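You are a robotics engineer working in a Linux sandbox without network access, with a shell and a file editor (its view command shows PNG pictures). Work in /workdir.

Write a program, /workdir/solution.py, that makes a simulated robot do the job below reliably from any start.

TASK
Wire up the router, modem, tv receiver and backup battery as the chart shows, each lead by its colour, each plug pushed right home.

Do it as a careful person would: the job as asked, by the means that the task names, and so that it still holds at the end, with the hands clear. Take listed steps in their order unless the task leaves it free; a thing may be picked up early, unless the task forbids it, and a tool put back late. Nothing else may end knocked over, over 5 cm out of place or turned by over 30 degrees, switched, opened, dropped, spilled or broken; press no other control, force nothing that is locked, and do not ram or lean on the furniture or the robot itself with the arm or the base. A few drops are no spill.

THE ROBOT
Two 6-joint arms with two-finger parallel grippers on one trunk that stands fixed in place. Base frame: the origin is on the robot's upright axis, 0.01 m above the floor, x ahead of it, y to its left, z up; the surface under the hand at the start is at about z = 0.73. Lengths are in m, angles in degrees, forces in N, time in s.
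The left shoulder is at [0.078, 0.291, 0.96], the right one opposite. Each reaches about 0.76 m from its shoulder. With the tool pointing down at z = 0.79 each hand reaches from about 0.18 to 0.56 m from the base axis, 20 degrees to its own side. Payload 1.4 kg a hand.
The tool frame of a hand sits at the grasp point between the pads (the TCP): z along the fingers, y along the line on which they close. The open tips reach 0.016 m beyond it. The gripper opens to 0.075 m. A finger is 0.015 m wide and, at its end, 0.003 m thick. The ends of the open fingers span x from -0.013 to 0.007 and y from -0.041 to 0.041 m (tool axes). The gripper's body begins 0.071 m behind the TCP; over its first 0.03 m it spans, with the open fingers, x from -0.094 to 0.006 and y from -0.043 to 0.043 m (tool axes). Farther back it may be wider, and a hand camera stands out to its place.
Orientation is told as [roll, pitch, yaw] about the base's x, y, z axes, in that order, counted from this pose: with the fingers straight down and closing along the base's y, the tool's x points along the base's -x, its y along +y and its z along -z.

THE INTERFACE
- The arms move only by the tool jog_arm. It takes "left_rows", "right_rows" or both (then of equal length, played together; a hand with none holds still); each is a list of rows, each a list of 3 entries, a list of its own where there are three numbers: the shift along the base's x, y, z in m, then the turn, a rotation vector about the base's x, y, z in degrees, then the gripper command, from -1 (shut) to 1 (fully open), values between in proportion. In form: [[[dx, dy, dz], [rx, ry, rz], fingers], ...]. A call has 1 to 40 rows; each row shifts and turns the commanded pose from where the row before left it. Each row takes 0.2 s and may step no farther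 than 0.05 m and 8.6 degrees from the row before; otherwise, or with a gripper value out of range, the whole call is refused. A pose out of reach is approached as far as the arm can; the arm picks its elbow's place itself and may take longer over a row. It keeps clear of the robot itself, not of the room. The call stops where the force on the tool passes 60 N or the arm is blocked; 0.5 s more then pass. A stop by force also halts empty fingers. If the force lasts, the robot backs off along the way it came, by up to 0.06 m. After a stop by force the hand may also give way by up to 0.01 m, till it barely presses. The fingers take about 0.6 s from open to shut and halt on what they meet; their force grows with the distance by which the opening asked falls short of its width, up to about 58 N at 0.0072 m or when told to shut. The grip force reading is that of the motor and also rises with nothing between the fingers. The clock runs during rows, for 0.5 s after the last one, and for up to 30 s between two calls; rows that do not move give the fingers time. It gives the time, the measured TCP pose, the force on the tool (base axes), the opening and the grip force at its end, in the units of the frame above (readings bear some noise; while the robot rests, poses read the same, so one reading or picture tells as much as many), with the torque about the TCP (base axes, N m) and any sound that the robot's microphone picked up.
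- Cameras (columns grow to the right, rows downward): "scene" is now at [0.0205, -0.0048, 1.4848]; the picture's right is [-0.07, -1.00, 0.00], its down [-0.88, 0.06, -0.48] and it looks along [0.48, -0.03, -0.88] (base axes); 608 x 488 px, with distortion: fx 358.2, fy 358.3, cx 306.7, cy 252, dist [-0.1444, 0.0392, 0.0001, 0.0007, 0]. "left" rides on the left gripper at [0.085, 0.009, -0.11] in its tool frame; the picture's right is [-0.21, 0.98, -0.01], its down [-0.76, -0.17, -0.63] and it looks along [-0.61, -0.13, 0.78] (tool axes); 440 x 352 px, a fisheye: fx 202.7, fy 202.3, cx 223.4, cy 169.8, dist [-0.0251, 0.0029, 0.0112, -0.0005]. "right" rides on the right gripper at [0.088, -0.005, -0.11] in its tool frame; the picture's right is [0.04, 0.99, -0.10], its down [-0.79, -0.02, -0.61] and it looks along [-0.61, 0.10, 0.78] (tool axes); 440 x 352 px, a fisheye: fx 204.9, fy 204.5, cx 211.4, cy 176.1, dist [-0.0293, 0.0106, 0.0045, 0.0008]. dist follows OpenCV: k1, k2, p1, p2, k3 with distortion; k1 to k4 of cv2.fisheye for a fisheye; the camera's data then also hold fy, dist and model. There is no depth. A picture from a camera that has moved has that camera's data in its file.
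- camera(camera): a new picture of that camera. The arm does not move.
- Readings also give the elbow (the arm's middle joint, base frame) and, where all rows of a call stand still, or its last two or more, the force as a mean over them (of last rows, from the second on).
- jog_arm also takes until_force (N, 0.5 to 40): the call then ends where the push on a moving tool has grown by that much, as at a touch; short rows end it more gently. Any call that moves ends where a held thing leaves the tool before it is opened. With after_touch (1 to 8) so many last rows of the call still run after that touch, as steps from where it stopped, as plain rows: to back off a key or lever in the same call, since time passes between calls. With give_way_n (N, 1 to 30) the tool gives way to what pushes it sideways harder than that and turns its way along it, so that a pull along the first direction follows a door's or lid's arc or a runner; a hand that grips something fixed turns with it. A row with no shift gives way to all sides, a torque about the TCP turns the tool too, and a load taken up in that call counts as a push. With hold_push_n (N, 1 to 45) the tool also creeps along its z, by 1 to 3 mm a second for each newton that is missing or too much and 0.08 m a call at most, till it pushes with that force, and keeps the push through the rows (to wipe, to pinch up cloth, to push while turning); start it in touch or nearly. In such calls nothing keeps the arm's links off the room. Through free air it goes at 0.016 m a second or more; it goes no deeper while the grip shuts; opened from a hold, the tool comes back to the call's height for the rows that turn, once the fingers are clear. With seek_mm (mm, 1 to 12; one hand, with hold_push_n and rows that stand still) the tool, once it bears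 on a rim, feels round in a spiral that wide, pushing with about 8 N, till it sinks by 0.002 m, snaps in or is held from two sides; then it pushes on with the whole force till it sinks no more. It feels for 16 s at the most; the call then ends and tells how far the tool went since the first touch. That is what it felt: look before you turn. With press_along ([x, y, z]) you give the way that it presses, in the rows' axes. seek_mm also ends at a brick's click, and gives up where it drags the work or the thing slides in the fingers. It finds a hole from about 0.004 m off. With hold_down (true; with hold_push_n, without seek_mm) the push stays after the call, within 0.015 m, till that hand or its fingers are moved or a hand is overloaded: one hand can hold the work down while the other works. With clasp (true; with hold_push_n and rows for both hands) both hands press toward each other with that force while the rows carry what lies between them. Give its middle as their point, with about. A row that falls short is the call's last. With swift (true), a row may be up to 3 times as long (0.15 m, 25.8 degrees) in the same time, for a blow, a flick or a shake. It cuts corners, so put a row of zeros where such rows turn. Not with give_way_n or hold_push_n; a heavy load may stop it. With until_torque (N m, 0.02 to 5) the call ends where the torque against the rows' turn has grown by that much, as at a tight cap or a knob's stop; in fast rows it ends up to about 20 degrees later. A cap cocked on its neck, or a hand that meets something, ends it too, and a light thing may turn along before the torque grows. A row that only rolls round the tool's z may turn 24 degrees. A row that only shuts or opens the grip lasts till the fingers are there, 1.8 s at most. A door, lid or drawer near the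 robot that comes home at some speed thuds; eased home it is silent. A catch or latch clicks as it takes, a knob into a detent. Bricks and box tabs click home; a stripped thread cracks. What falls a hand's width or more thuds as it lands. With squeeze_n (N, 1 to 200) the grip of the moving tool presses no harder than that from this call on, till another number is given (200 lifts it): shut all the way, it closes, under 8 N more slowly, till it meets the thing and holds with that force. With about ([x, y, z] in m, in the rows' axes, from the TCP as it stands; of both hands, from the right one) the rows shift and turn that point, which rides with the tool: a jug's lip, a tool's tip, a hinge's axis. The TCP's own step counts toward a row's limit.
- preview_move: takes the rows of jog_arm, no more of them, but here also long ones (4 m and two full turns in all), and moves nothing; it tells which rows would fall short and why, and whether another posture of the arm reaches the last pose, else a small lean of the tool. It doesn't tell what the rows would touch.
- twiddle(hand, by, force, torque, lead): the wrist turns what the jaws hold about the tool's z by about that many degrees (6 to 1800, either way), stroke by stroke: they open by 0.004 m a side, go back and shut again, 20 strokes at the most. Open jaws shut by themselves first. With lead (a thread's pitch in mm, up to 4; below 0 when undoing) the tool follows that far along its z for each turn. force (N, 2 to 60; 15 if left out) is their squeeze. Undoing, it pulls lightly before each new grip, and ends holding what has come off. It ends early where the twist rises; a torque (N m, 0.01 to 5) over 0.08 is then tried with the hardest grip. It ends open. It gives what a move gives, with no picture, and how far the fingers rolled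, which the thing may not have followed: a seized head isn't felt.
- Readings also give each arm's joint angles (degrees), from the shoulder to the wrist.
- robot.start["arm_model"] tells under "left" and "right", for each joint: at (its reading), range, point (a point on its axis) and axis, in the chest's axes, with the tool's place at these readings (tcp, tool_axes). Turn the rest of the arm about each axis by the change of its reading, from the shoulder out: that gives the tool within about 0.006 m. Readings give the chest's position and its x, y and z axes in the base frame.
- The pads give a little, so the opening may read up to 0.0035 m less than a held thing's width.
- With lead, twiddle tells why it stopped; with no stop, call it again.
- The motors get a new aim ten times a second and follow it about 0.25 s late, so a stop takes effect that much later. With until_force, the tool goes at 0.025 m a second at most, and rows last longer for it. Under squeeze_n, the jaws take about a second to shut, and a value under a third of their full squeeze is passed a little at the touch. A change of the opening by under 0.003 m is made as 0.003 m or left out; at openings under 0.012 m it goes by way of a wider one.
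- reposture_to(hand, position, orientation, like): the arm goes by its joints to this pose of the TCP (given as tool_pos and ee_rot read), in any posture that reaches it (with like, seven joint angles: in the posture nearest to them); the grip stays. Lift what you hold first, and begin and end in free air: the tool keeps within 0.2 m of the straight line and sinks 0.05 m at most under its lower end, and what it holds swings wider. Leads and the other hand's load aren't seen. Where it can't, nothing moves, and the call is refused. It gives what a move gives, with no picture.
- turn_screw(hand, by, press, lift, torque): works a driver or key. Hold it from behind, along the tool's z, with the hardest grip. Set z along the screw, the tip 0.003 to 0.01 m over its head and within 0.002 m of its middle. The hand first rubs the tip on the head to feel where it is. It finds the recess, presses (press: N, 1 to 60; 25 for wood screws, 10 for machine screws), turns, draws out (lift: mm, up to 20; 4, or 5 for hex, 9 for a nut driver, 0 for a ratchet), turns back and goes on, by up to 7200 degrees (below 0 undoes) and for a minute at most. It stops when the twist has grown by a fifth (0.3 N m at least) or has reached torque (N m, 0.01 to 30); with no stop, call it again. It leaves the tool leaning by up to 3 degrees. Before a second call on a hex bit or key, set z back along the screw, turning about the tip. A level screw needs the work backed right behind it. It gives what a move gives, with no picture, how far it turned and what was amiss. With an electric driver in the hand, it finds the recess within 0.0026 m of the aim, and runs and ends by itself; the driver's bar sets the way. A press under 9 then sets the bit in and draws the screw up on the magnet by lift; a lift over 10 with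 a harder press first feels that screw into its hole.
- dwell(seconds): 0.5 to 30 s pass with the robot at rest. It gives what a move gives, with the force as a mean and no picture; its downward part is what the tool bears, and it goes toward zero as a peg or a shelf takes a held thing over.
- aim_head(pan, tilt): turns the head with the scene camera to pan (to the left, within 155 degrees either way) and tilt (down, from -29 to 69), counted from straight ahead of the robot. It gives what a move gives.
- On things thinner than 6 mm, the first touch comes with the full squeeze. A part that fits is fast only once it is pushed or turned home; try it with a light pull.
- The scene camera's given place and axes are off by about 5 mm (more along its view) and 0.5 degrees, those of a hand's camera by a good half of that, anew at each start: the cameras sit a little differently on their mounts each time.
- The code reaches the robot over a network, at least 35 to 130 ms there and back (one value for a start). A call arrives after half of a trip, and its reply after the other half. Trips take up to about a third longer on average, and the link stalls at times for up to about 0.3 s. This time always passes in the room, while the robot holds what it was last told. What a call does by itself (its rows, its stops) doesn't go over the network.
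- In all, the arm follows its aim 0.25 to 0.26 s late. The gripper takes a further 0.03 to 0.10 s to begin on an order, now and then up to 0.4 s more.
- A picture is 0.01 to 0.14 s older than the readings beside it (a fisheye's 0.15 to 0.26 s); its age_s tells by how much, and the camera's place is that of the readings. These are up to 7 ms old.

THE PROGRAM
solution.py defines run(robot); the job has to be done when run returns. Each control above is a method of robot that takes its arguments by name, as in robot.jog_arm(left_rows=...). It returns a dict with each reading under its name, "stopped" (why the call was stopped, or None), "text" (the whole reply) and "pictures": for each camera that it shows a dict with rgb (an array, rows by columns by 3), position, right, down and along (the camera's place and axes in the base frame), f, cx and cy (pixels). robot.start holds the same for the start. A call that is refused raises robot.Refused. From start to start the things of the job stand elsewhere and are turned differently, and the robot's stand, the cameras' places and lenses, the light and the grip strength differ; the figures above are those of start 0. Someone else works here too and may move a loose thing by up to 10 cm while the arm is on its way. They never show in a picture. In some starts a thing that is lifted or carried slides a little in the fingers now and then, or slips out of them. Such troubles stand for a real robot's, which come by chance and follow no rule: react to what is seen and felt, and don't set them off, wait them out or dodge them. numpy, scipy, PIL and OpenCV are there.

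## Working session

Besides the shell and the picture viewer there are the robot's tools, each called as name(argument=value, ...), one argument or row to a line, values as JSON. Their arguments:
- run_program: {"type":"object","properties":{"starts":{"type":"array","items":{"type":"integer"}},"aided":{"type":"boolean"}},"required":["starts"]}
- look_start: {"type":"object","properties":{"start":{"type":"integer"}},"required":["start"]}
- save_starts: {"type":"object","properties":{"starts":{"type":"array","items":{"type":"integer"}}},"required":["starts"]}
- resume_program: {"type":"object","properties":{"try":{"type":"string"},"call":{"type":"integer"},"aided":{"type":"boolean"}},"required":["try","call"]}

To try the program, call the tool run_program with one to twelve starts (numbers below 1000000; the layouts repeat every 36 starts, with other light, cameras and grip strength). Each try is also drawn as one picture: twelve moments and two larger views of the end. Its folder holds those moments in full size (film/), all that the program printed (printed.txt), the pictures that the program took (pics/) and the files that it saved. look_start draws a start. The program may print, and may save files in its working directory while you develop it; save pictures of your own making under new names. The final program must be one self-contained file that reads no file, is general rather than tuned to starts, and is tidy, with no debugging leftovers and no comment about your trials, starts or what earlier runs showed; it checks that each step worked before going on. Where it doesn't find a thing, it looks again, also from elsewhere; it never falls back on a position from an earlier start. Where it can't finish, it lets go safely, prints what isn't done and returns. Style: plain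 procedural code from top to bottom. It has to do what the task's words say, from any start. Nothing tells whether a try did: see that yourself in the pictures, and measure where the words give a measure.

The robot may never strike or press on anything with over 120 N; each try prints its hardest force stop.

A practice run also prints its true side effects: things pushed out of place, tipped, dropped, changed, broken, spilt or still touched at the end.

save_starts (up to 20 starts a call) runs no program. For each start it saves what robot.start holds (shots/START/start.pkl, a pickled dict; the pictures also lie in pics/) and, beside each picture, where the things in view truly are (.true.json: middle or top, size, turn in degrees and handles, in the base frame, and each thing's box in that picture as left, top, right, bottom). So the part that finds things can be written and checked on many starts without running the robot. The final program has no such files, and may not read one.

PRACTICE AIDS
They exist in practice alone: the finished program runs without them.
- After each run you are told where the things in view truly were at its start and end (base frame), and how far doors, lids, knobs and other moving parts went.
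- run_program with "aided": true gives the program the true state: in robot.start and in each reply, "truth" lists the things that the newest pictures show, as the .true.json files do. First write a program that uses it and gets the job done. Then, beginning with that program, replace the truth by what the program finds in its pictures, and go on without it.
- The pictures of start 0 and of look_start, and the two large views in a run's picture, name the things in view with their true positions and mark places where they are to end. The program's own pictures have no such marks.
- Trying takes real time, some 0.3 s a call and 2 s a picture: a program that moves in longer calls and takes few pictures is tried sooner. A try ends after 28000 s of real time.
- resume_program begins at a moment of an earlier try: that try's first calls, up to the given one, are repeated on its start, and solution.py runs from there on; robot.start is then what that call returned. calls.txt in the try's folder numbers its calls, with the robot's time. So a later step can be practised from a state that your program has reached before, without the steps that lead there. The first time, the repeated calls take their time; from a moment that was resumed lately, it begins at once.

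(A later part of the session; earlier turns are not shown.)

```bash
cd /workdir/dev; cat src/70_main.py; cat src/30_arm.py
```

```text
# ---------------------------------------------------------------- the job

ROUNDS = 60


def survey(job):
    """Finds the boxes and reads the chart, turning the head if need be; tells whether both were made out."""
    pan, tilt = job.state["head pan, tilt"]
    for left, up in ((0, 0), (0, 0), (0, 5), (8, 0), (-8, 0), (0, -5), (14, 8), (-14, 8)):
        if left or up:
            take_in(job, job.robot.aim_head(pan=pan + left, tilt=min(tilt - up, 68)))
        picture = look(job, "scene")
        row = find_row(picture)
        chart = row and read_chart(picture, row[1])
        if chart:
            job.row, camera, job.size = row
            job.head = camera  # DEV
            job.pan, job.base_by_head = job.state["head pan, tilt"][0], camera @ inverse(told_camera(picture))
            job.colours, job.chart = chart[0], np.array([chart[1].min(0) - 0.01, chart[1].max(0) + 0.01])
            return True
    return False


def list_sockets(job):
    """The sockets from left to right, each with its lead's colour and the hands that can push a plug into it."""
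    sockets = []
    for box in BOXES:
        for label, kind, y in box[8]:
            place, colour = on_box(box, [0, y, SOCKET_Z], job.size), job.colours[len(sockets)]
            play = {hand: leeway(job, hand, tool_for(place - [0.022, 0, 0.005], 0, TILT)) for hand in SIDE}
            hands = [hand for hand in sorted(SIDE, key=lambda hand: -play[hand]) if play[hand] >= min(8 * DEG, max(play.values()))]
            sockets.append(SimpleNamespace(name=f"{box[0]} {label}", kind=kind, place=place, hands=hands, colour=colour,
                                           filled=False, home=False, pushes=0))
    for socket, other in permutations(sockets, 2):
        if socket.colour == other.colour:
            socket.side, socket.span = np.sign(socket.place[1] - other.place[1]), abs(socket.place[1] - other.place[1])
    return sockets


def next_lead(job, colours):
    """The colour to go on with: from the middle of the table outward, so that each lead is laid over the others."""
    def cost(colour):
        found, ends = job.scene.maps[colour] > 0.4, [socket for socket in job.sockets if socket.colour == colour]
        out = abs(np.median(job.scene.grid[found, 1])) if found.any() else 1
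        begun = any(socket.filled for socket in ends) or len(job.tried[colour]) > 0
        return (0 if begun else 0.2 + out - 0.3 * abs(ends[0].place[1] - ends[1].place[1])) + len(job.tried[colour]) // 8

    return min(sorted(colours), key=cost)


def next_end(job, ends):
    """The end of a lead to go on with, and its socket: one at the table's edge comes first; the strands are to part, not to cross."""
    options = []
    for end, socket in product(ends, job.sockets):
        if socket.colour == end.colour and not socket.filled:
            end.socket = socket
            cost = 0 if final_grip(job, end) else 2 + 0.4 * min((grip.cost for grip in carrying_grips(job, end)), default=20)
            if not end.other.seated:
                left = (end.path[:12].mean(0) - end.other.path[:12].mean(0)) @ direction(hairpin_of(job, ends).heading + np.pi / 2)
                parting = (socket.place - end.other.place)[1] * socket.side
                cost += 3 * (left * socket.side < 0) + 8 * abs(parting - 0.13) + (end.kind != socket.kind)
                cost += 12 * (end.other.at_edge and len(job.tried[end.colour]) < 4)
            options.append((cost, end, socket))
    _, end, socket = min(options, key=itemgetter(0))
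    whole_turns = 2 * np.pi * round((socket.side * 45 * DEG - end.ways[:28].mean() + np.pi) / (2 * np.pi))
    end.socket, end.heading, end.ways = socket, end.heading + whole_turns, end.ways + whole_turns
    return end


def needs_turning(job, pin):
    """Whether a loose lead points away from the boxes, has a plug out of reach, or has given trouble as it lies."""
    tries = len(job.tried[pin.colour]) % 5
    hands = {hand for socket in job.sockets if socket.colour == pin.colour for hand in socket.hands}
    within_reach = [any(can_stand(job, hand, tool_for(end.place, end.heading, TILT), filled(job)) for hand in hands) and bool(end.kind)
                    for end in pin.ends]
    return abs(pin.heading) > 110 * DEG or sum(within_reach) < 2 - (tries > 0) or tries == 4 or any(end.hangs for end in pin.ends)


def handle(job, end):
    """Takes an end and plugs it in if it sits right in the hand for that; else lays it down to be taken better."""
    tried = job.tried[end.colour]
    count, grip = len(tried), approach(job, end)
    held = grip is not None and take(job, grip)
    if held and grip.final:
        kinds = {socket.kind for socket in job.sockets if socket.colour == end.colour and not socket.filled}
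        misfit, kind = min((abs(held_width(job, grip.hand) - PLUGS[kind][0]), kind) for kind in kinds)
        if misfit < 1.1:
            set_kind(job, end, kind)
            if grip.hand in end.socket.hands and plug_in(job, end, grip):
                return tried.clear()
    if held:
        lay_down(job, end, grip)
    if len(tried) == count:
        tried.append((grip.spot if grip else end).place)


def work_on(job, colour):
    """Does the next thing that a lead needs, and sees to any plug that has not snapped in or has come loose."""
    ends = find_lead(job, colour)
    if not ends:
        job.lost.add(colour)
        return
    pin = len(ends) == 2 and hairpin_of(job, ends)
    grip = pin and needs_turning(job, pin) and turning_grip(job, pin)
    if grip:
        turn_lead(job, pin, grip)
    else:
        end = next_end(job, ends)
        note("NEXT", end.colour, end.kind, (end.place[:2] / MM).round(), round(end.heading / DEG), round(end.score, 2), "L", len(end.path), "to", end.socket.name, len(job.tried[end.colour]))  # DEV
        if end.other.seated and (end.hangs or len(job.tried[colour]) % 5 == 4):
            haul_in(job, end)
        else:
            handle(job, end)
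    mend(job, colour, ends[0].place)


def wire_up(job):
    """Plugs in one plug after another, looking at the table anew before each grip and once more at the end."""
    job.lost = getattr(job, "lost", set())  # DEV
    for _ in range(ROUNDS):
        job.scene = head_view(job)
        colours = {socket.colour for socket in job.sockets if not socket.filled} - job.lost
        if colours:
            work_on(job, next_lead(job, colours))
        elif not any([push_again(job, socket) for socket in filled(job) if not shows_lead(job, socket)]):
            return


def run(robot):
    if "_SNAP" in globals(): return finish(resume(robot))  # DEV
    job = begin(robot)
    for hand in SIDE:
        park(job, hand)
    if not survey(job):
        print("Not done: the boxes and the chart could not be made out, so no lead is plugged in.")
        return
    for hand in SIDE:
        calibrate(job, hand)
        park(job, hand)
    job.sockets, job.tried, job.lost = list_sockets(job), {colour: [] for colour in job.colours}, set()
    note("size", job.size, ["".join(h[0] for h in s.hands) for s in job.sockets])  # DEV
    finish(job)  # DEV
def finish(job):  # DEV
    wire_up(job)
    for hand in SIDE:
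        park(job, hand)
    for socket in job.sockets:
        if not socket.home:
            print(f"Not done: the {socket.colour} lead is not {'pushed home in' if socket.filled else 'plugged into'} {socket.name}.")
# ---------------------------------------------------------------- the arms

# Joint angles count from the posture with the upper arm upright, the forearm ahead and the tool down.
FINGERS_DOWN = np.diag([-1.0, 1, -1])
LINKS = np.array([[20, 0, 0], [0, 0, 264], [245, 0, 60], [0, 0, -74], [0, 0, 0], [-44, 0, -166.3]]) * MM
JOINT_TURNS = (rot_z, rot_y, rot_y, rot_y, rot_x, rot_z)
JOINT_RANGE = np.array([[-148, 148], [-88, 118], [-64, 85], [-155, -2], [-88, 88], [-118, 118]]) * DEG
STIFFNESS = np.array([80, 80, 80, 10, 10, 10])
FRICTION = np.array([0.35, 0.6, 0.65, 0.6, 0.65, 0.35]) * DEG
UNREAD_GIVE = 0.047
TRAVEL_HEIGHT = 0.085

# The fingers are wedges. Their outline in the tool's frame, in mm: by z, the thickness and the front edge's x.
FINGER_BACK, FINGER_END = 6, 16
FINGER_Z = [-63, -47.3, -32, -16.2, -0.6, 12.8, 16]
FINGER_THICKNESS = [29.1, 22.9, 16.4, 9.9, 6, 3.9, 3.4]
FINGER_FRONT = [-79, -55.5, -42.7, -33, -22.6, -10.2, -5]

# What the readings may be off by: the row's place and yaw, then for each arm its joints' zeros and their sag.
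ERROR_SIZES = np.r_[[8 * MM] * 3, 0.7 * DEG, np.tile(np.array([1, 1.5, 1.5, 2.5, 2.5, 3, 1, 1, 1]) * DEG, 2)]
ERRORS_OF = {"left": slice(4, 13), "right": slice(13, 22)}


def shoulder_of(hand):
    return np.array([0.06, 0.3 * SIDE[hand], 0.96])


def tool_at(hand, joints):
    """The tool's pose in the base frame at these joint angles."""
    place, axes = shoulder_of(hand), np.eye(3)
    for turn, angle, link in zip(JOINT_TURNS, joints, LINKS):
        axes = axes @ turn(angle)
        place = place + axes @ link
    return make_pose(place, axes @ FINGERS_DOWN)


def joints_for(hand, tool):
    """The joint angles for a tool pose in the base frame; out of reach, the elbow is straight."""
    axes = tool[:3, :3] @ FINGERS_DOWN
    wrist = tool[:3, 3] - axes @ LINKS[5] - shoulder_of(hand)
    swing = np.arctan2(wrist[1], wrist[0])
    m = rot_z(-swing) @ axes
    pitch, lean, roll = np.arctan2(m[0, 2], m[2, 2]), -np.arcsin(m[1, 2]), np.arctan2(m[1, 0], m[1, 1])
    out, _, up = rot_z(-swing) @ wrist - LINKS[0] - rot_y(pitch) @ LINKS[3]
    upper, fore = LINKS[1, 2], np.linalg.norm(LINKS[2])
    bend = np.arccos(np.clip((out ** 2 + up ** 2 - upper ** 2 - fore ** 2) / (2 * upper * fore), -1, 1))
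    lift = np.arctan2(out, up) - np.arctan2(fore * np.sin(bend), upper + fore * np.cos(bend))
    elbow = bend - np.arctan2(LINKS[2, 0], LINKS[2, 2])
    return np.array([swing, lift, elbow, pitch - lift - elbow, lean, roll])


def joint_errors(errors, hand, joints):
    """How far the joints truly are from their readings: zeros, and sag by the weight that each bears."""
    zeros, sag = np.split(errors[ERRORS_OF[hand]], [6])
    upper, fore, tool = np.cumsum(joints[1:4])
    loads = np.array([0.6 * np.sin(upper) + 0.4 * np.cos(fore), np.cos(fore) - 0.3 * np.sin(tool), -np.sin(tool)])
    return zeros + np.r_[0, sag * loads, 0, 0]


def row_pose(job, errors):
    return nudged(job.row, np.r_[errors[:3], 0, 0, errors[3]])


def true_pose(job, hand, reading, errors=None):
    """Where in the row's frame the tool truly is when it reads like this."""
    errors = job.errors if errors is None else errors
    joints = joints_for(hand, reading)
    return inverse(row_pose(job, errors)) @ tool_at(hand, joints + joint_errors(errors, hand, joints))


def joints_to_read(job, hand, tool):
    """The joint readings at which the tool truly has this pose in the row's frame."""
    joints = joints_for(hand, row_pose(job, job.errors) @ tool)
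    return joints - joint_errors(job.errors, hand, joints)


def leeway(job, hand, tool):
    """How far the joint nearest to its end is from it, with the tool at this pose."""
    joints = joints_to_read(job, hand, tool)
    return np.minimum(joints - JOINT_RANGE[:, 0], JOINT_RANGE[:, 1] - joints).min()


def learn(job, misfit, noise):
    """Improves the known errors by one measurement; misfit(errors) is nought where they explain it."""
    errors = job.errors
    for _ in range(2):
        miss = misfit(errors)
        slopes = np.transpose([(misfit(errors + step) - miss) / 1e-5 for step in 1e-5 * np.eye(len(errors))])
        gain = job.doubt @ slopes.T @ np.linalg.inv(slopes @ job.doubt @ slopes.T + noise)
        errors = job.errors - gain @ (miss + slopes @ (job.errors - errors))
    job.errors, job.doubt = errors, job.doubt - gain @ slopes @ job.doubt


def read_pose(job, hand):
    axes = Rotation.from_euler("xyz", job.state[hand + "_ee_rot"], degrees=True).as_matrix()
    return make_pose(job.state[hand + "_tool_pos"], axes @ FINGERS_DOWN)


def tool_now(job, hand):
    """The tool's true pose; under load the links give a little more than the motors read."""
    return true_pose(job, hand, tool_at(hand, joints_now(job, hand) - UNREAD_GIVE * lag_of(job, hand)))


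def joints_now(job, hand):
    return joints_for(hand, read_pose(job, hand))


def lag_of(job, hand):
    """How far each joint trails its aim."""
    return joints_for(hand, job.aim[hand]) - joints_now(job, hand)


def tips_in_tool(tilt):
    """The fingertips' frame: between their lowest corners, level when the fingers lean ahead by the tilt."""
    return make_pose(np.array([FINGER_BACK, 0, FINGER_END]) * MM, FINGERS_DOWN @ rot_y(tilt))


def tool_for(place, yaw, tilt):
    """The tool pose with the fingertips at a place, leaning by the tilt toward the heading yaw."""
    return make_pose(place, rot_z(yaw)) @ inverse(tips_in_tool(tilt))


def finger_corners(opening, side, margin=0.0):
    """Points in the tool's frame whose hull holds one finger, grown by a margin in mm."""
    return np.vstack([corners((front, FINGER_BACK), side * (opening / 2 / MM + np.array([-margin, thick + margin])), [z + margin])
                      for z, thick, front in zip(FINGER_Z, FINGER_THICKNESS, FINGER_FRONT)]) * MM


# Points on the fingers, the gripper's body and its camera, in the tool's frame; and the block round the trunk that they may not enter.
FINGERS = np.vstack([finger_corners(0.027, side) for side in (1, -1)])
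HAND = np.vstack([FINGERS, (FINGERS[4:] + FINGERS[:-4]) / 2, corners((-94, -60, -27, 6), (-45, -15, 15, 45), (-71, -130)) * MM,
                  corners((65, 108), (-22, 22), (-98, -135)) * MM])
TRUNK = np.array([[-0.3, -0.45, 0], [0.164, 0.45, 1.02]])


# ---------------------------------------------------------------- moving

def fell_short(reply):
    return any("out of reach" in key for key in reply)


def take_in(job, reply):
    job.state = reply
    job.sounds += str(reply.get("heard", ""))
    if job.state.get("heard"): note("    heard", job.state["heard"])  # DEV


def send(job, hand, steps, **options):
    """Plays steps (shift and rotation vector, base axes) on one hand; tells whether all were made."""
    fingers = float(np.clip(job.opening[hand] / 0.0375 - 1, -1, 1))
    for first in range(0, len(steps), 40):
        part = steps[first:first + 40]
        rows = [[step[:3].tolist(), (step[3:] / DEG).tolist(), fingers] for step in part]
        take_in(job, job.robot.jog_arm(**{hand + "_rows": rows}, **options))
        if job.state["stopped"] or fell_short(job.state):
            note("    STOPPED", hand, job.state["stopped"], {k: v for k, v in job.state.items() if "reach" in k})  # DEV
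            job.aim[hand] = read_pose(job, hand)
            return False
        for step in part:
            job.aim[hand] = nudged(job.aim[hand], step)
    return True


def steps_through(aims, stride):
    steps = []
    for start, goal in zip(aims, aims[1:]):
        step = step_between(start, goal)
        count = max(1, int(np.ceil(max(np.linalg.norm(step[:3]) / stride, np.linalg.norm(step[3:]) / (8 * DEG)))))
        steps += [step / count] * count
    return steps


def aim_at(job, hand, *postures, stride=0.035, rest=0):
    """Takes the arm's aim through these joint angles, each kept within its range."""
    aims = [tool_at(hand, np.clip(joints, *(JOINT_RANGE + [1 * DEG, -1 * DEG]).T)) for joints in postures]
    return send(job, hand, steps_through([job.aim[hand]] + aims, stride) + [np.zeros(6)] * rest)


def move(job, hand, *poses, stride=0.035):
    """Takes the tool through true poses in the row's frame."""
    return aim_at(job, hand, *(joints_to_read(job, hand, pose) for pose in poses), stride=stride)


def ease(job, hand, goal, lead=0.0, stride=0.005):
    """Takes the tool to a near pose, leading each joint by what its friction holds it back; tells the joints' ways."""
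    joints = joints_to_read(job, hand, goal)
    ways = np.tanh((joints - joints_now(job, hand)) / (0.35 * FRICTION))
    aim_at(job, hand, joints + job.bias[hand] + ways * job.friction[hand] + lead, stride=stride)
    return ways


def settle(job, hand, goal, within, tries=2):
    """Eases the tool through free air till it is near enough to a pose, and learns how its joints lag."""
    for _ in range(tries):
        miss = step_between(tool_now(job, hand), goal)
        if np.linalg.norm(miss[:3]) < within and np.linalg.norm(miss[3:]) < 1.2 * DEG:
            return
        ways = ease(job, hand, goal)
        if (abs(lag_of(job, hand)) > 3 * DEG).any():
            return
        unforeseen = np.clip(lag_of(job, hand) - job.bias[hand] - ways * job.friction[hand], -FRICTION, FRICTION) * abs(ways)
        job.bias[hand] = np.clip(job.bias[hand] + 0.3 * unforeseen, -3 * FRICTION, 3 * FRICTION)
        job.friction[hand] = np.clip(job.friction[hand] + 0.12 * unforeseen * ways, 0.3 * FRICTION, 2.5 * FRICTION)


def lead_for(job, hand, joints, force, point):
    """How far the aim must lead each soft joint for a point of the tool to press with a force, and not tip."""
    tool, force = tool_at(hand, joints), job.row[:3, :3] @ force
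    slopes = [(carry(tool_at(hand, joints + step), point) - carry(tool, point)) / 1e-5 for step in 1e-5 * np.eye(6)]
    return slopes @ force / STIFFNESS


def stance_of(tool):
    """The fingertips' place, the heading and the tilt of a tool pose."""
    heading = np.arctan2(-tool[0, 1], tool[1, 1])
    ahead, _, up = rot_z(-heading) @ tool[:3, 2]
    return carry(tool, tips_in_tool(0)[:3, 3]), heading, np.arctan2(ahead, -up)


def bearing(job, hand, place):
    """The heading from an arm's shoulder to a place."""
    x, y, _ = place - carry(inverse(job.row), shoulder_of(hand))
    return np.arctan2(y, x)


def stance_from(job, hand, tool):
    """A tool pose as five numbers: the fingertips' place, the heading counted from their bearing, and the tilt."""
    place, heading, tilt = stance_of(tool)
    return np.r_[place, wrapped(heading - bearing(job, hand, place)), tilt]


def clear_of_trunk(job, tool):
    """The pose, taken as far ahead as is needed to keep the hand off the trunk."""
    points = abs(carry(job.row @ tool, HAND))
    beside = np.maximum(points - TRUNK[1], 0)[:, 1:].max(1)
    return shifted(tool, job.row[0, :3] * max(0, (TRUNK[1, 0] + 5 * MM - points[:, 0] - 4 * beside).max()))


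def poses_through(job, hand, stances):
    """Poses from the first stance through the others, wide round the shoulder. High up, the hand leans outward."""
    shoulder, stances, poses = carry(inverse(job.row), shoulder_of(hand)), np.array(stances), []
    nearest = min(0.33, *np.linalg.norm((stances[:, :3] - shoulder)[:, :2], axis=1))
    for start, end in zip(stances, stances[1:]):
        count = int(max(np.linalg.norm((end - start)[:3]) / 0.04, abs(end - start)[3] / (22 * DEG))) + 2
        for *place, twist, tilt in np.linspace(start, end, count)[1:]:
            out = (place - shoulder) * [1, 1, 0]
            place = place + unit(out) * max(0, nearest - np.linalg.norm(out))
            axes = rot_z(bearing(job, hand, place)) @ rot_y(min(0, 3 * (0.2 - place[2]))) @ rot_z(twist)
            poses.append(clear_of_trunk(job, make_pose(place, axes) @ inverse(tips_in_tool(tilt))))
    return poses


def path_between(job, hand, origin, goal, by):
    """Poses that take the fingertips by way of some places to a goal, turning the way that the wrist can."""
    start, end = stance_from(job, hand, origin), stance_from(job, hand, goal)
    stops = np.array([start[:3], *by, end[:3]])
    lengths = np.r_[0, np.cumsum(np.linalg.norm(np.diff(stops, axis=0), axis=1) + 1e-6)]
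    return poses_through(job, hand, np.c_[stops, start[3:] + np.outer(lengths / lengths[-1], (end - start)[3:])])[:-1] + [goal]


def raised(tool, height=TRAVEL_HEIGHT):
    """The pose, lifted as far as is needed to have the fingertips at this height."""
    return shifted(tool, [0, 0, max(0, height - stance_of(tool)[0][2])])


def travel(job, hand, *goals, by=()):
    """Lifts the hand clear of the boxes, takes it over and lowers it through the goals; tells whether it got there."""
    park(job, "left" if hand == "right" else "right")
    start = tool_now(job, hand)
    step = step_between(start, goals[0])
    near = np.linalg.norm(step[:2]) < 0.015 and np.linalg.norm(step[3:]) < 12 * DEG
    over = [] if near else [raised(start), *path_between(job, hand, raised(start), raised(goals[0]), by)]
    move(job, hand, *over, *goals)
    return np.linalg.norm(step_between(tool_now(job, hand), goals[-1])[:3]) < 0.03


def set_fingers(job, hand, opening, rows=1, **options):
    job.opening[hand] = opening
    send(job, hand, [np.zeros(6)] * rows, **options)


def look(job, camera):
    """A picture, taken once the arms have come to rest."""
    time.sleep(0.35)
    return job.robot.camera(camera=camera)["pictures"][camera]


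# ---------------------------------------------------------------- placing the hands by their cameras

def clear_of_hand(job, hand, picture, margin=2.0):
    """Which pixels of a hand's picture show neither the hand nor the dark outside the lens."""
    mask = np.zeros(picture["rgb"].shape[:2], np.uint8)
    cv2.circle(mask, (round(picture["cx"]), round(picture["cy"])), 212, 1, -1)
    for side in (1, -1):
        outline = project(picture, job.mount[hand], finger_corners(job.state[hand + "_grip_width"], side, margin))
        for first in range(0, len(outline) - 4, 4):
            paint_hull(mask, outline[first:first + 8], 0)
    body = corners((-94, 8), np.linspace(-1, 1, 7) * (35 + 500 * job.state[hand + "_grip_width"]), (-58, -200)) * MM
    paint_hull(mask, project(picture, job.mount[hand], body), 0)
    return mask > 0


def finger_edges(opening):
    """Points on the fingers' outline as their camera sees it, with points just along and just outside it."""
    def outline(z, out):
        half = opening / 2 / MM
        outer = np.c_[z * 0 + FINGER_BACK - 1.5, half + np.interp(z, FINGER_Z, FINGER_THICKNESS) + out, z]
        inner = np.c_[np.interp(z, FINGER_Z, FINGER_FRONT), z * 0 + half + 1.1 - out, z][5:]
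        end = [[FINGER_BACK - 1.7, half + 2.25 + z[-1] - 13, FINGER_END + out]] * 4
        one = np.vstack([outer, inner, end]) * MM
        return np.vstack([one, one * [1, -1, 1]])
    z = np.linspace(-46, 13, 20)
    return outline(z, 0), outline(z + 0.1, 0), outline(z, 0.1)


def find_mount(picture, grey, told, opening):
    """Where a hand's camera truly sits on the tool, by the outline of the dark fingers."""
    points, along, outside = finger_edges(opening)
    pixels = project(picture, told, points)
    normals = unit(project(picture, told, along) - pixels)[:, ::-1] * [1, -1]
    normals *= np.sign(((project(picture, told, outside) - pixels) * normals).sum(1))[:, None]

    def rise(at):
        return sample(grey, at + normals) - sample(grey, at - normals)

    shifts = corners(range(-18, 19), range(-18, 19), [0])[:, None, :2]
    pixels = pixels + shifts[np.clip(rise(pixels + shifts), -10, 25).sum(1).argmax()]
    slack, step = np.repeat([3 * MM, 0.4 * DEG], 3), np.zeros(6)
    for reach in (5, 3, 2):
        tried = pixels + np.arange(-reach, reach + 0.01, 0.125)[:, None, None] * normals
        rises = rise(tried)
        weights = np.maximum(rises - 0.7 * rises.max(0), 1e-9)[..., None]
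        edges, clear = (tried * weights).sum(0) / weights.sum(0), rises.max(0) > 12

        def misfit(x):
            across = ((project(picture, nudged(told, x * slack), points) - edges) * normals).sum(1)
            return np.r_[across * clear / 0.3, x]

        step = least_squares(misfit, step, loss="soft_l1", f_scale=1.5).x
        pixels = project(picture, nudged(told, step * slack), points)
    return nudged(told, step * slack)


def place_hand(job, hand, picture, reading=None, reaches=(7, 3, 2)):
    """The tool's true pose by the boxes in its camera's picture, or None; the arm's errors are learnt from it."""
    reading = read_pose(job, hand) if reading is None else reading
    guess = true_pose(job, hand, reading) @ job.mount[hand]
    fit = place_camera(picture, guess, job.size, reaches, clear_of_hand(job, hand, picture),
                       slack=reaches[0] * MM, size_slack=job.size_doubt)
    if fit is None:
        return None
    if fit.marks >= 8:
        share = job.size_doubt ** 2 / (job.size_doubt ** 2 + 0.001 ** 2)
        job.size += share * (fit.size - job.size)
        job.size_doubt = np.sqrt(job.size_doubt ** 2 + share * (fit.spread[6, 6] - job.size_doubt ** 2))
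    noise = 4 * fit.spread[:6, :6] + np.diag(np.repeat([1.5 * MM, 0.4 * DEG], 3) ** 2)
    learn(job, lambda errors: step_between(fit.camera, true_pose(job, hand, reading, errors) @ job.mount[hand]), noise)
    return fit.camera @ inverse(job.mount[hand])


def calibrate(job, hand):
    """Shows a hand's camera the boxes from several sides, to learn its mount and the arm's errors."""
    side, shots = SIDE[hand], []
    job.opening[hand] = 0.06
    for x, y, z, yaw, tilt in ((-0.14, 0.26, 0.13, -45, 5), (-0.09, 0.2, 0.1, 0, 30), (-0.03, 0.16, 0.13, -10, 55),
                               (-0.06, 0.04, 0.1, -20, 35), (-0.1, 0.08, 0.11, 45, 25), (-0.1, 0.16, 0.16, 10, 0)):
        pose = tool_for([x, y * side, z], yaw * side * DEG, tilt * DEG)
        if leeway(job, hand, pose) > 3 * DEG:
            move(job, hand, pose)
            shots.append((look(job, hand), read_pose(job, hand)))
    brightest = np.sort([grey_of(picture) for picture, _ in shots], axis=0)[-3:].mean(0)
    job.mount[hand] = find_mount(shots[0][0], brightest, job.mount[hand], job.state[hand + "_grip_width"])
    return sum(place_hand(job, hand, *shot, reaches=(30, 8, 3, 2)) is not None for shot in shots)


def park(job, hand):
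    """Takes a hand up and out to its side, out of the head camera's view, and sets its aim anew there."""
    goal = np.array([68 * SIDE[hand], 2, 20, -42, 0, 0]) * DEG
    if abs(joints_now(job, hand) - goal).max() < 4 * DEG:
        return
    for stride in (0.048, 0.03, 0.02):
        start = joints_for(hand, shifted(job.aim[hand], [0, 0, max(0, 0.85 - job.aim[hand][2, 3])]))
        if aim_at(job, hand, *np.linspace(start, goal, 7), stride=stride):
            break
    aim = tool_at(hand, goal)
    angles = Rotation.from_matrix(aim[:3, :3] @ FINGERS_DOWN).as_euler("xyz", degrees=True)
    with suppress(job.robot.Refused):
        take_in(job, job.robot.reposture_to(hand=hand, position=aim[:3, 3].tolist(), orientation=angles.tolist(),
                                            like=job.state[hand + "_joint angles"]))
        job.aim[hand] = aim


def begin(robot):
    """What the program knows, as it stands at the start."""
    job = SimpleNamespace(robot=robot, state=robot.start, opening={hand: 0.06 for hand in SIDE},
                          errors=np.zeros(len(ERROR_SIZES)), doubt=np.diag(ERROR_SIZES ** 2), size_doubt=0.006, sounds="", reach={})
    job.aim = {hand: read_pose(job, hand) for hand in SIDE}
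    job.bias, job.friction = dict.fromkeys(SIDE, np.zeros(6)), dict.fromkeys(SIDE, 0.8 * FRICTION)
    job.mount = {hand: inverse(job.aim[hand]) @ told_camera(robot.start["pictures"][hand]) for hand in SIDE}
    return job
```

```bash
cd /workdir/dev; cat src/60_insert.py; cat sm.sh show.sh; ls; ls /workdir
```

```text
# ---------------------------------------------------------------- plugging in

# How hard the nose is held against a box while it feels for the socket, and the arm's stiffness there in N/m.
LIGHT_PUSH = np.array([3.0, 0, 0])
SPRING = np.array([0, 200, 450])

# The pushes that start a plug in its socket and those that take it home: newtons, and degrees of pitch and yaw to rock it by.
STARTING_PUSHES = [(6, 0, 0), (10, 0, 0), (13, -4, 0), (15, 0, 3), (16, 3, 0), (17, 0, -3), (18, -3, 0)]
FIRM_PUSHES = [(10, 0, 0), (15, 0, 0), (18, -2, 0), (20, 0, 0), (21, 2, 0), (22, 0, 2), (23, -1, -2), (24, -3, 0),
               (25, 1, 0), (25, 4, 0), (26, 6, 0), (27, 4, 2), (28, 2, -2), (30, -1, 0), (30, 3, 0)]

# How far the wrist's aim may lead it, and the height that a level plug seems to have while it is pushed.
WRIST_LEAD, SEEMING_HEIGHT = 27 * DEG, -1 * MM


def nose_at(job, grip, back=0.0):
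    """Where the held plug's nose is, or a point so far back on its axis, from the socket's mouth."""
    return carry(inverse(grip.mouth) @ tool_now(job, grip.hand) @ grip.nose, [-back, 0, 0])


def with_nose_at(grip, offset, axes=np.eye(3)):
    """The tool's pose with the nose at this offset from the socket's mouth."""
    return grip.mouth @ make_pose(offset, axes) @ inverse(grip.nose)


def sight_socket(job, grip, socket):
    """Notes where the socket's mouth lies by the arm's own reckoning, from a picture by the hand's camera."""
    seen = place_hand(job, grip.hand, look(job, grip.hand))
    grip.mouth = make_pose(socket.place)
    if seen is not None:
        grip.mouth = tool_now(job, grip.hand) @ inverse(seen) @ grip.mouth
    note("    sight", seen is not None and step_between(make_pose(socket.place), grip.mouth) / U6, "nose", nose_at(job, grip) / MM, dev_plug(job, grip.hand))  # DEV


def press(job, grip, force, rows=3):
    """Lets the nose press with a force, from where the joints stand."""
    joints = joints_now(job, grip.hand)
    goal = joints + job.bias[grip.hand] + lead_for(job, grip.hand, joints, force, grip.nose[:3, 3])
    aim_at(job, grip.hand, *np.linspace(joints_for(grip.hand, job.aim[grip.hand]), goal, rows + 1)[1:])


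def push(job, grip, force, pitch, yaw):
    """Lets the nose press with a force, the plug leaning by so many degrees. Where the wrist is too weak, the hand bears down too."""
    goal = with_nose_at(grip, nose_at(job, grip) + [3 * MM, 0, 0], rot_z(yaw * DEG) @ rot_y(pitch * DEG))
    joints = joints_to_read(job, grip.hand, goal)
    lead, relief = (lead_for(job, grip.hand, joints, part, grip.nose[:3, 3]) for part in (force, [0, 0, -1]))
    most = min(WRIST_LEAD, joints[3] - JOINT_RANGE[3, 0] - 2 * DEG)
    lead += relief * np.clip((-lead[3] - most) / relief[3], 0, grip.bears)
    ease(job, grip.hand, goal, lead * min(1, most / abs(lead[3])), stride=0.012)
    note("      push", round(force[0]), round(pitch), yaw, (step_between(grip.mouth, tool_now(job, grip.hand) @ grip.nose) / U6).round(1), round(abs(lag_of(job, grip.hand)).max() / DEG), dev_plug(job, grip.hand))  # DEV


def has_sunk(job, grip):
    return nose_at(job, grip)[0] > grip.sunk or "snap" in job.sounds


def has_strayed(job, grip):
    return np.linalg.norm(nose_at(job, grip)[1:]) > 14 * MM or held_width(job, grip.hand) < 8


def touch_front(job, grip, spot):
    """Sets the nose lightly on a spot of the socket's mouth, and notes from what depth on it will count as sunk."""
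    job.sounds = job.sounds.replace("snap", "")
    aim = spot.copy()
    for _ in range(3):
        settle(job, grip.hand, with_nose_at(grip, aim - [8 * MM, 0, 0]), 2 * MM, 3)
        settle(job, grip.hand, with_nose_at(grip, aim - [2 * MM, 0, 0]), 1 * MM, 1)
        ease(job, grip.hand, with_nose_at(grip, aim + [5 * MM, 0, 0]), stride=0.003)
        note("    touch", (nose_at(job, grip) / MM).round(1))  # DEV
        off = nose_at(job, grip) * [0, 1, 1] - spot
        if np.linalg.norm(off) < 2.8 * MM or "snap" in job.sounds:
            break
        aim -= 0.6 * off
    press(job, grip, LIGHT_PUSH)
    note("    light", (nose_at(job, grip) / MM).round(1))  # DEV
    grip.sunk = np.clip(nose_at(job, grip)[0] + 2.5 * MM, 3.5 * MM, 11 * MM)


def feel_for_socket(job, grip):
    """Slides the nose to and fro over the box's front, line by line, till it sinks or is held; tells where, or else the middle."""
    nose, span = nose_at(job, grip), 2.5 * MM
    drag, way = np.array([0, 1.5, 2.2]), np.array([0, np.sign(nose[1]), -np.sign(nose[2])])
    for _ in range(30):
        way[1] = -way[1]
        if nose[2] * way[2] > span:
            way[2], span = -way[2], span + 1.5 * MM
        wanted = np.array([0, way[1] * (1.3 * MM + 0.4 * span) - nose[1], way[2] * 1.1 * MM])
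        press(job, grip, LIGHT_PUSH + way * drag + SPRING * wanted)
        moved = nose_at(job, grip) - nose
        nose = nose + moved
        note("      feel", (nose / MM).round(1), (way * drag)[1:].round(1))  # DEV
        if has_sunk(job, grip) or drag[1] > 3.8 and abs(moved[1]) < 1.2 * MM:
            return nose
        if span > 8 * MM or has_strayed(job, grip):
            break
        drag = np.clip(drag + 0.8 * SPRING * (wanted - moved) * way, 0.3, 7)
    return np.zeros(3)


def start_plug(job, grip, toward):
    """Pushes the nose on and toward a spot, ever harder and rocking it; tells whether it sank in."""
    for force, pitch, yaw in STARTING_PUSHES:
        if has_sunk(job, grip) or has_strayed(job, grip):
            break
        aside = np.clip(0.12 * (toward - nose_at(job, grip))[1:] / MM, -0.35, 0.35)
        push(job, grip, force * np.r_[1, aside], pitch, yaw)
    return has_sunk(job, grip) and not has_strayed(job, grip)


def push_home(job, grip, socket):
    """Pushes the plug on till it is heard to snap in, and notes how it sits. It may tip in the fingers, so they keep its rear level."""
    lever = grip.nose[:3, 0] @ (grip.nose[:3, 3] - tips_in_tool(0)[:3, 3])
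    level = SEEMING_HEIGHT + 0.4 * (nose_at(job, grip)[2] - SEEMING_HEIGHT)
    for force, pitch, yaw in FIRM_PUSHES:
        if force > globals().get("DEVMAX", 99) and grip.bears < 5: break  # DEV
        if "snap" in job.sounds or has_strayed(job, grip):
            break
        tipped, sagging = (np.clip((level - nose_at(job, grip, back)[2]) / lever, -7 * DEG, 7 * DEG) for back in (0, lever))
        push(job, grip, [force, 0, force * sagging], pitch + tipped / DEG, yaw)
    press(job, grip, [1, 0, 0], 4)
    press(job, grip, [0, 0, 0], 1)
    note("    rest", (nose_at(job, grip) / MM).round(1), dev_plug(job, grip.hand))  # DEV
    socket.filled = "snap" in job.sounds or not has_strayed(job, grip) and abs(nose_at(job, grip)[1]) < 6 * MM
    return "snap" in job.sounds


def back_off(job, grip):
    """Draws the nose straight back from the box."""
    press(job, grip, [1, 0, 0])
    for force in (0, 4, 8):
        goal = with_nose_at(grip, nose_at(job, grip) * [0, 1, 1] - [8 * MM, 0, 0])
        ease(job, grip.hand, goal, lead_for(job, grip.hand, joints_now(job, grip.hand), [-force, 0, 0], grip.nose[:3, 3]))
        if nose_at(job, grip)[0] < -2 * MM:
            return
    press(job, grip, [0, 0, 0])


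def nose_from(job, held, kind):
    """The pose in the tool's frame of a plug's nose, from that of the spot under its middle."""
    _, height, length = PLUGS[kind][:3]
    return held @ make_pose(np.array([HALF_BODY + length, 0, height / 2]) * job.size * MM)


def leave_socket(job, hand):
    set_fingers(job, hand, 0.03)
    move(job, hand, shifted(tool_now(job, hand), [-0.008, 0, 0.025]), raised(shifted(tool_now(job, hand), [-0.025, 0, 0])))


def plug_in(job, end, grip):
    """Brings the held plug to its socket and pushes it home; if it doesn't go in, it stays in the hand."""
    hand, socket = grip.hand, end.socket
    grip.nose, grip.mouth, grip.bears = nose_from(job, grip.held, end.kind), make_pose(socket.place), 2.5
    before = with_nose_at(grip, [-14 * MM, 0, 0])
    arrived = travel(job, hand, before, by=round_the_front(job, hand, before))
    for higher, feeling in ((0, False), (-2.5, False), (2, False), (0, True)):
        if not arrived or abs(held_width(job, hand) - PLUGS[end.kind][0]) > 2:
            break
        spot = np.array([0, 0, higher * MM])
        sight_socket(job, grip, socket)
        touch_front(job, grip, spot)
        if start_plug(job, grip, feel_for_socket(job, grip) if feeling else spot):
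            socket.home = push_home(job, grip, socket)
        if socket.filled:
            note("  IN", socket.home, socket.name, end.colour, end.kind, hand, "off", (nose_at(job, grip) / MM - [PLUGS[end.kind][2] * job.size, 0, 0]).round(1))  # DEV
            leave_socket(job, hand)
            break
        back_off(job, grip)
    return socket.filled


def push_again(job, socket):
    """Takes the plug in a socket by its whole length and pushes it home; tells whether it was gone or snapped in."""
    hand = socket.hands[socket.pushes % len(socket.hands)]
    socket.pushes += 1
    spare = leeway(job, hand, tool_for(socket.place - [0.02, 0, 0.015], 0, TILT)) - WRIST_LEAD
    held = tips_in_tool(TILT + np.clip(spare, 0, 9 * DEG)) @ make_pose([7 * MM, 0, 9 * MM])
    grip = SimpleNamespace(hand=hand, nose=nose_from(job, held, socket.kind), mouth=make_pose(socket.place), bears=10)
    home = np.array([PLUGS[socket.kind][2] * job.size * MM, 0, 0])
    job.opening[hand] = 0.028
    travel(job, hand, with_nose_at(grip, home + [-6 * MM, 0, 29 * MM]))
    sight_socket(job, grip, socket)
    settle(job, hand, with_nose_at(grip, home), 1.5 * MM, 3)
    set_fingers(job, hand, 0, 3, squeeze_n=PLUG_SQUEEZE)
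    job.sounds = job.sounds.replace("snap", "")
    socket.filled = held_width(job, hand) > 9
    changed = not socket.filled or push_home(job, grip, socket)
    socket.home = socket.filled and (socket.home or changed)
    note("  AGAIN", socket.name, socket.filled, changed)  # DEV
    leave_socket(job, hand)
    return changed


def mend(job, colour, place):
    """Pushes again on plugs that have not snapped in. For each one heard to pop, goes over the sockets, nearest first, till it is found."""
    for socket in sorted(filled(job), key=lambda socket: (socket.colour != colour, abs(socket.place[1] - place[1]))):
        while socket.filled and not socket.home and socket.pushes < 4:
            push_again(job, socket)
        if "pop" in job.sounds and push_again(job, socket):
            job.sounds = job.sounds.replace("pop", "", 1)
    job.sounds = ""


#!/bin/bash
for r in "$@"; do echo "== $r"; grep -E '\] +(NEXT|TURN|out at|lay at|IN|AGAIN|STOPPED|heard [^s]|Trace|HAUL)' /workdir/runs/$r/out.txt | sed -E 's/np.float(64|32)//g; s/array//g; s/ +/ /g; s/\[ /[/g; s/^\[([0-9]+) [0-9.]+\]/\1/; s/\.([] ])/\1/g; s/([0-9]{2})\.[0-9]+/\1/g; s/(BACKUP |TV )//; s/ IN True.*/ IN/; s/network/net/; s/STOPPED.*out of reach.*/OOR/; s/STOPPED.*blocked.*/BLK/; s/NEXT //; s/ to (BATT|ROUT|RECE|MODE)[A-Z]+ / >\1./; s/ cost/ c/; s/ at / /' | cut -c1-${W:-90} | awk '/>|TURN|HAUL/{printf "\n%s",$0;next}{$1="";printf ";%s",$0}END{print ""}'; done
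#!/bin/bash
# show.sh run from to [grep -v pattern]
awk -v a=$2 -v b=$3 '{n=substr($1,2)+0; if(n>=a&&n<=b) print}' /workdir/runs/$1/out.txt | sed -E 's/np.float(64|32)//g; s/array//g; s/ +/ /g; s/\[ /[/g; s/^\[([0-9]+) [0-9.]+\]/\1/; s/\. /.0 /g' | grep -vE "${4:-zzzz}" | cut -c1-${W:-150}
a.py
all.py
base0.py
base1.py
bk.py
blk.py
build.py
d1.py
d2.py
d3.py
d4.py
d5.py
d6.py
d7.py
d8.py
d9.py
e1.py
e2.py
e3.py
e4.py
ed.py
ev.py
ev0.txt
ev2.py
ev3.py
f1.py
f2.py
geo.py
h1.py
h2.py
h3.py
heads.py
held_016.pkl
hs.py
hv.py
ins.py
k1.py
k2.py
k3.py
k4.py
k5.py
kin.py
kin0.py
l1.py
l2.py
last.sh
lib.py
lib0.py
m1.py
m2.py
m3.py
marks0.py
mont.py
mounts016.pkl
nb.py
old_40_plugs.py
ov.py
p1.py
p2.py
pd.py
pe.pkl
pe.py
sat.py
show.sh
sm.sh
src
src016
src018
src024
src030
src037
st.py
t1.py
t2.py
tk.py
tk2.py
tn.py
tv.py
wrap.py
wt.py
x1.py
x2.py
x3.py
x4.py
x5.py
x6.py
x7.py
x8.py
x9.py
xa.py
xc.py
xh.py
xn.py
xp.py
xr.py
dev
pics
runs
shots
solution.py
start0
```

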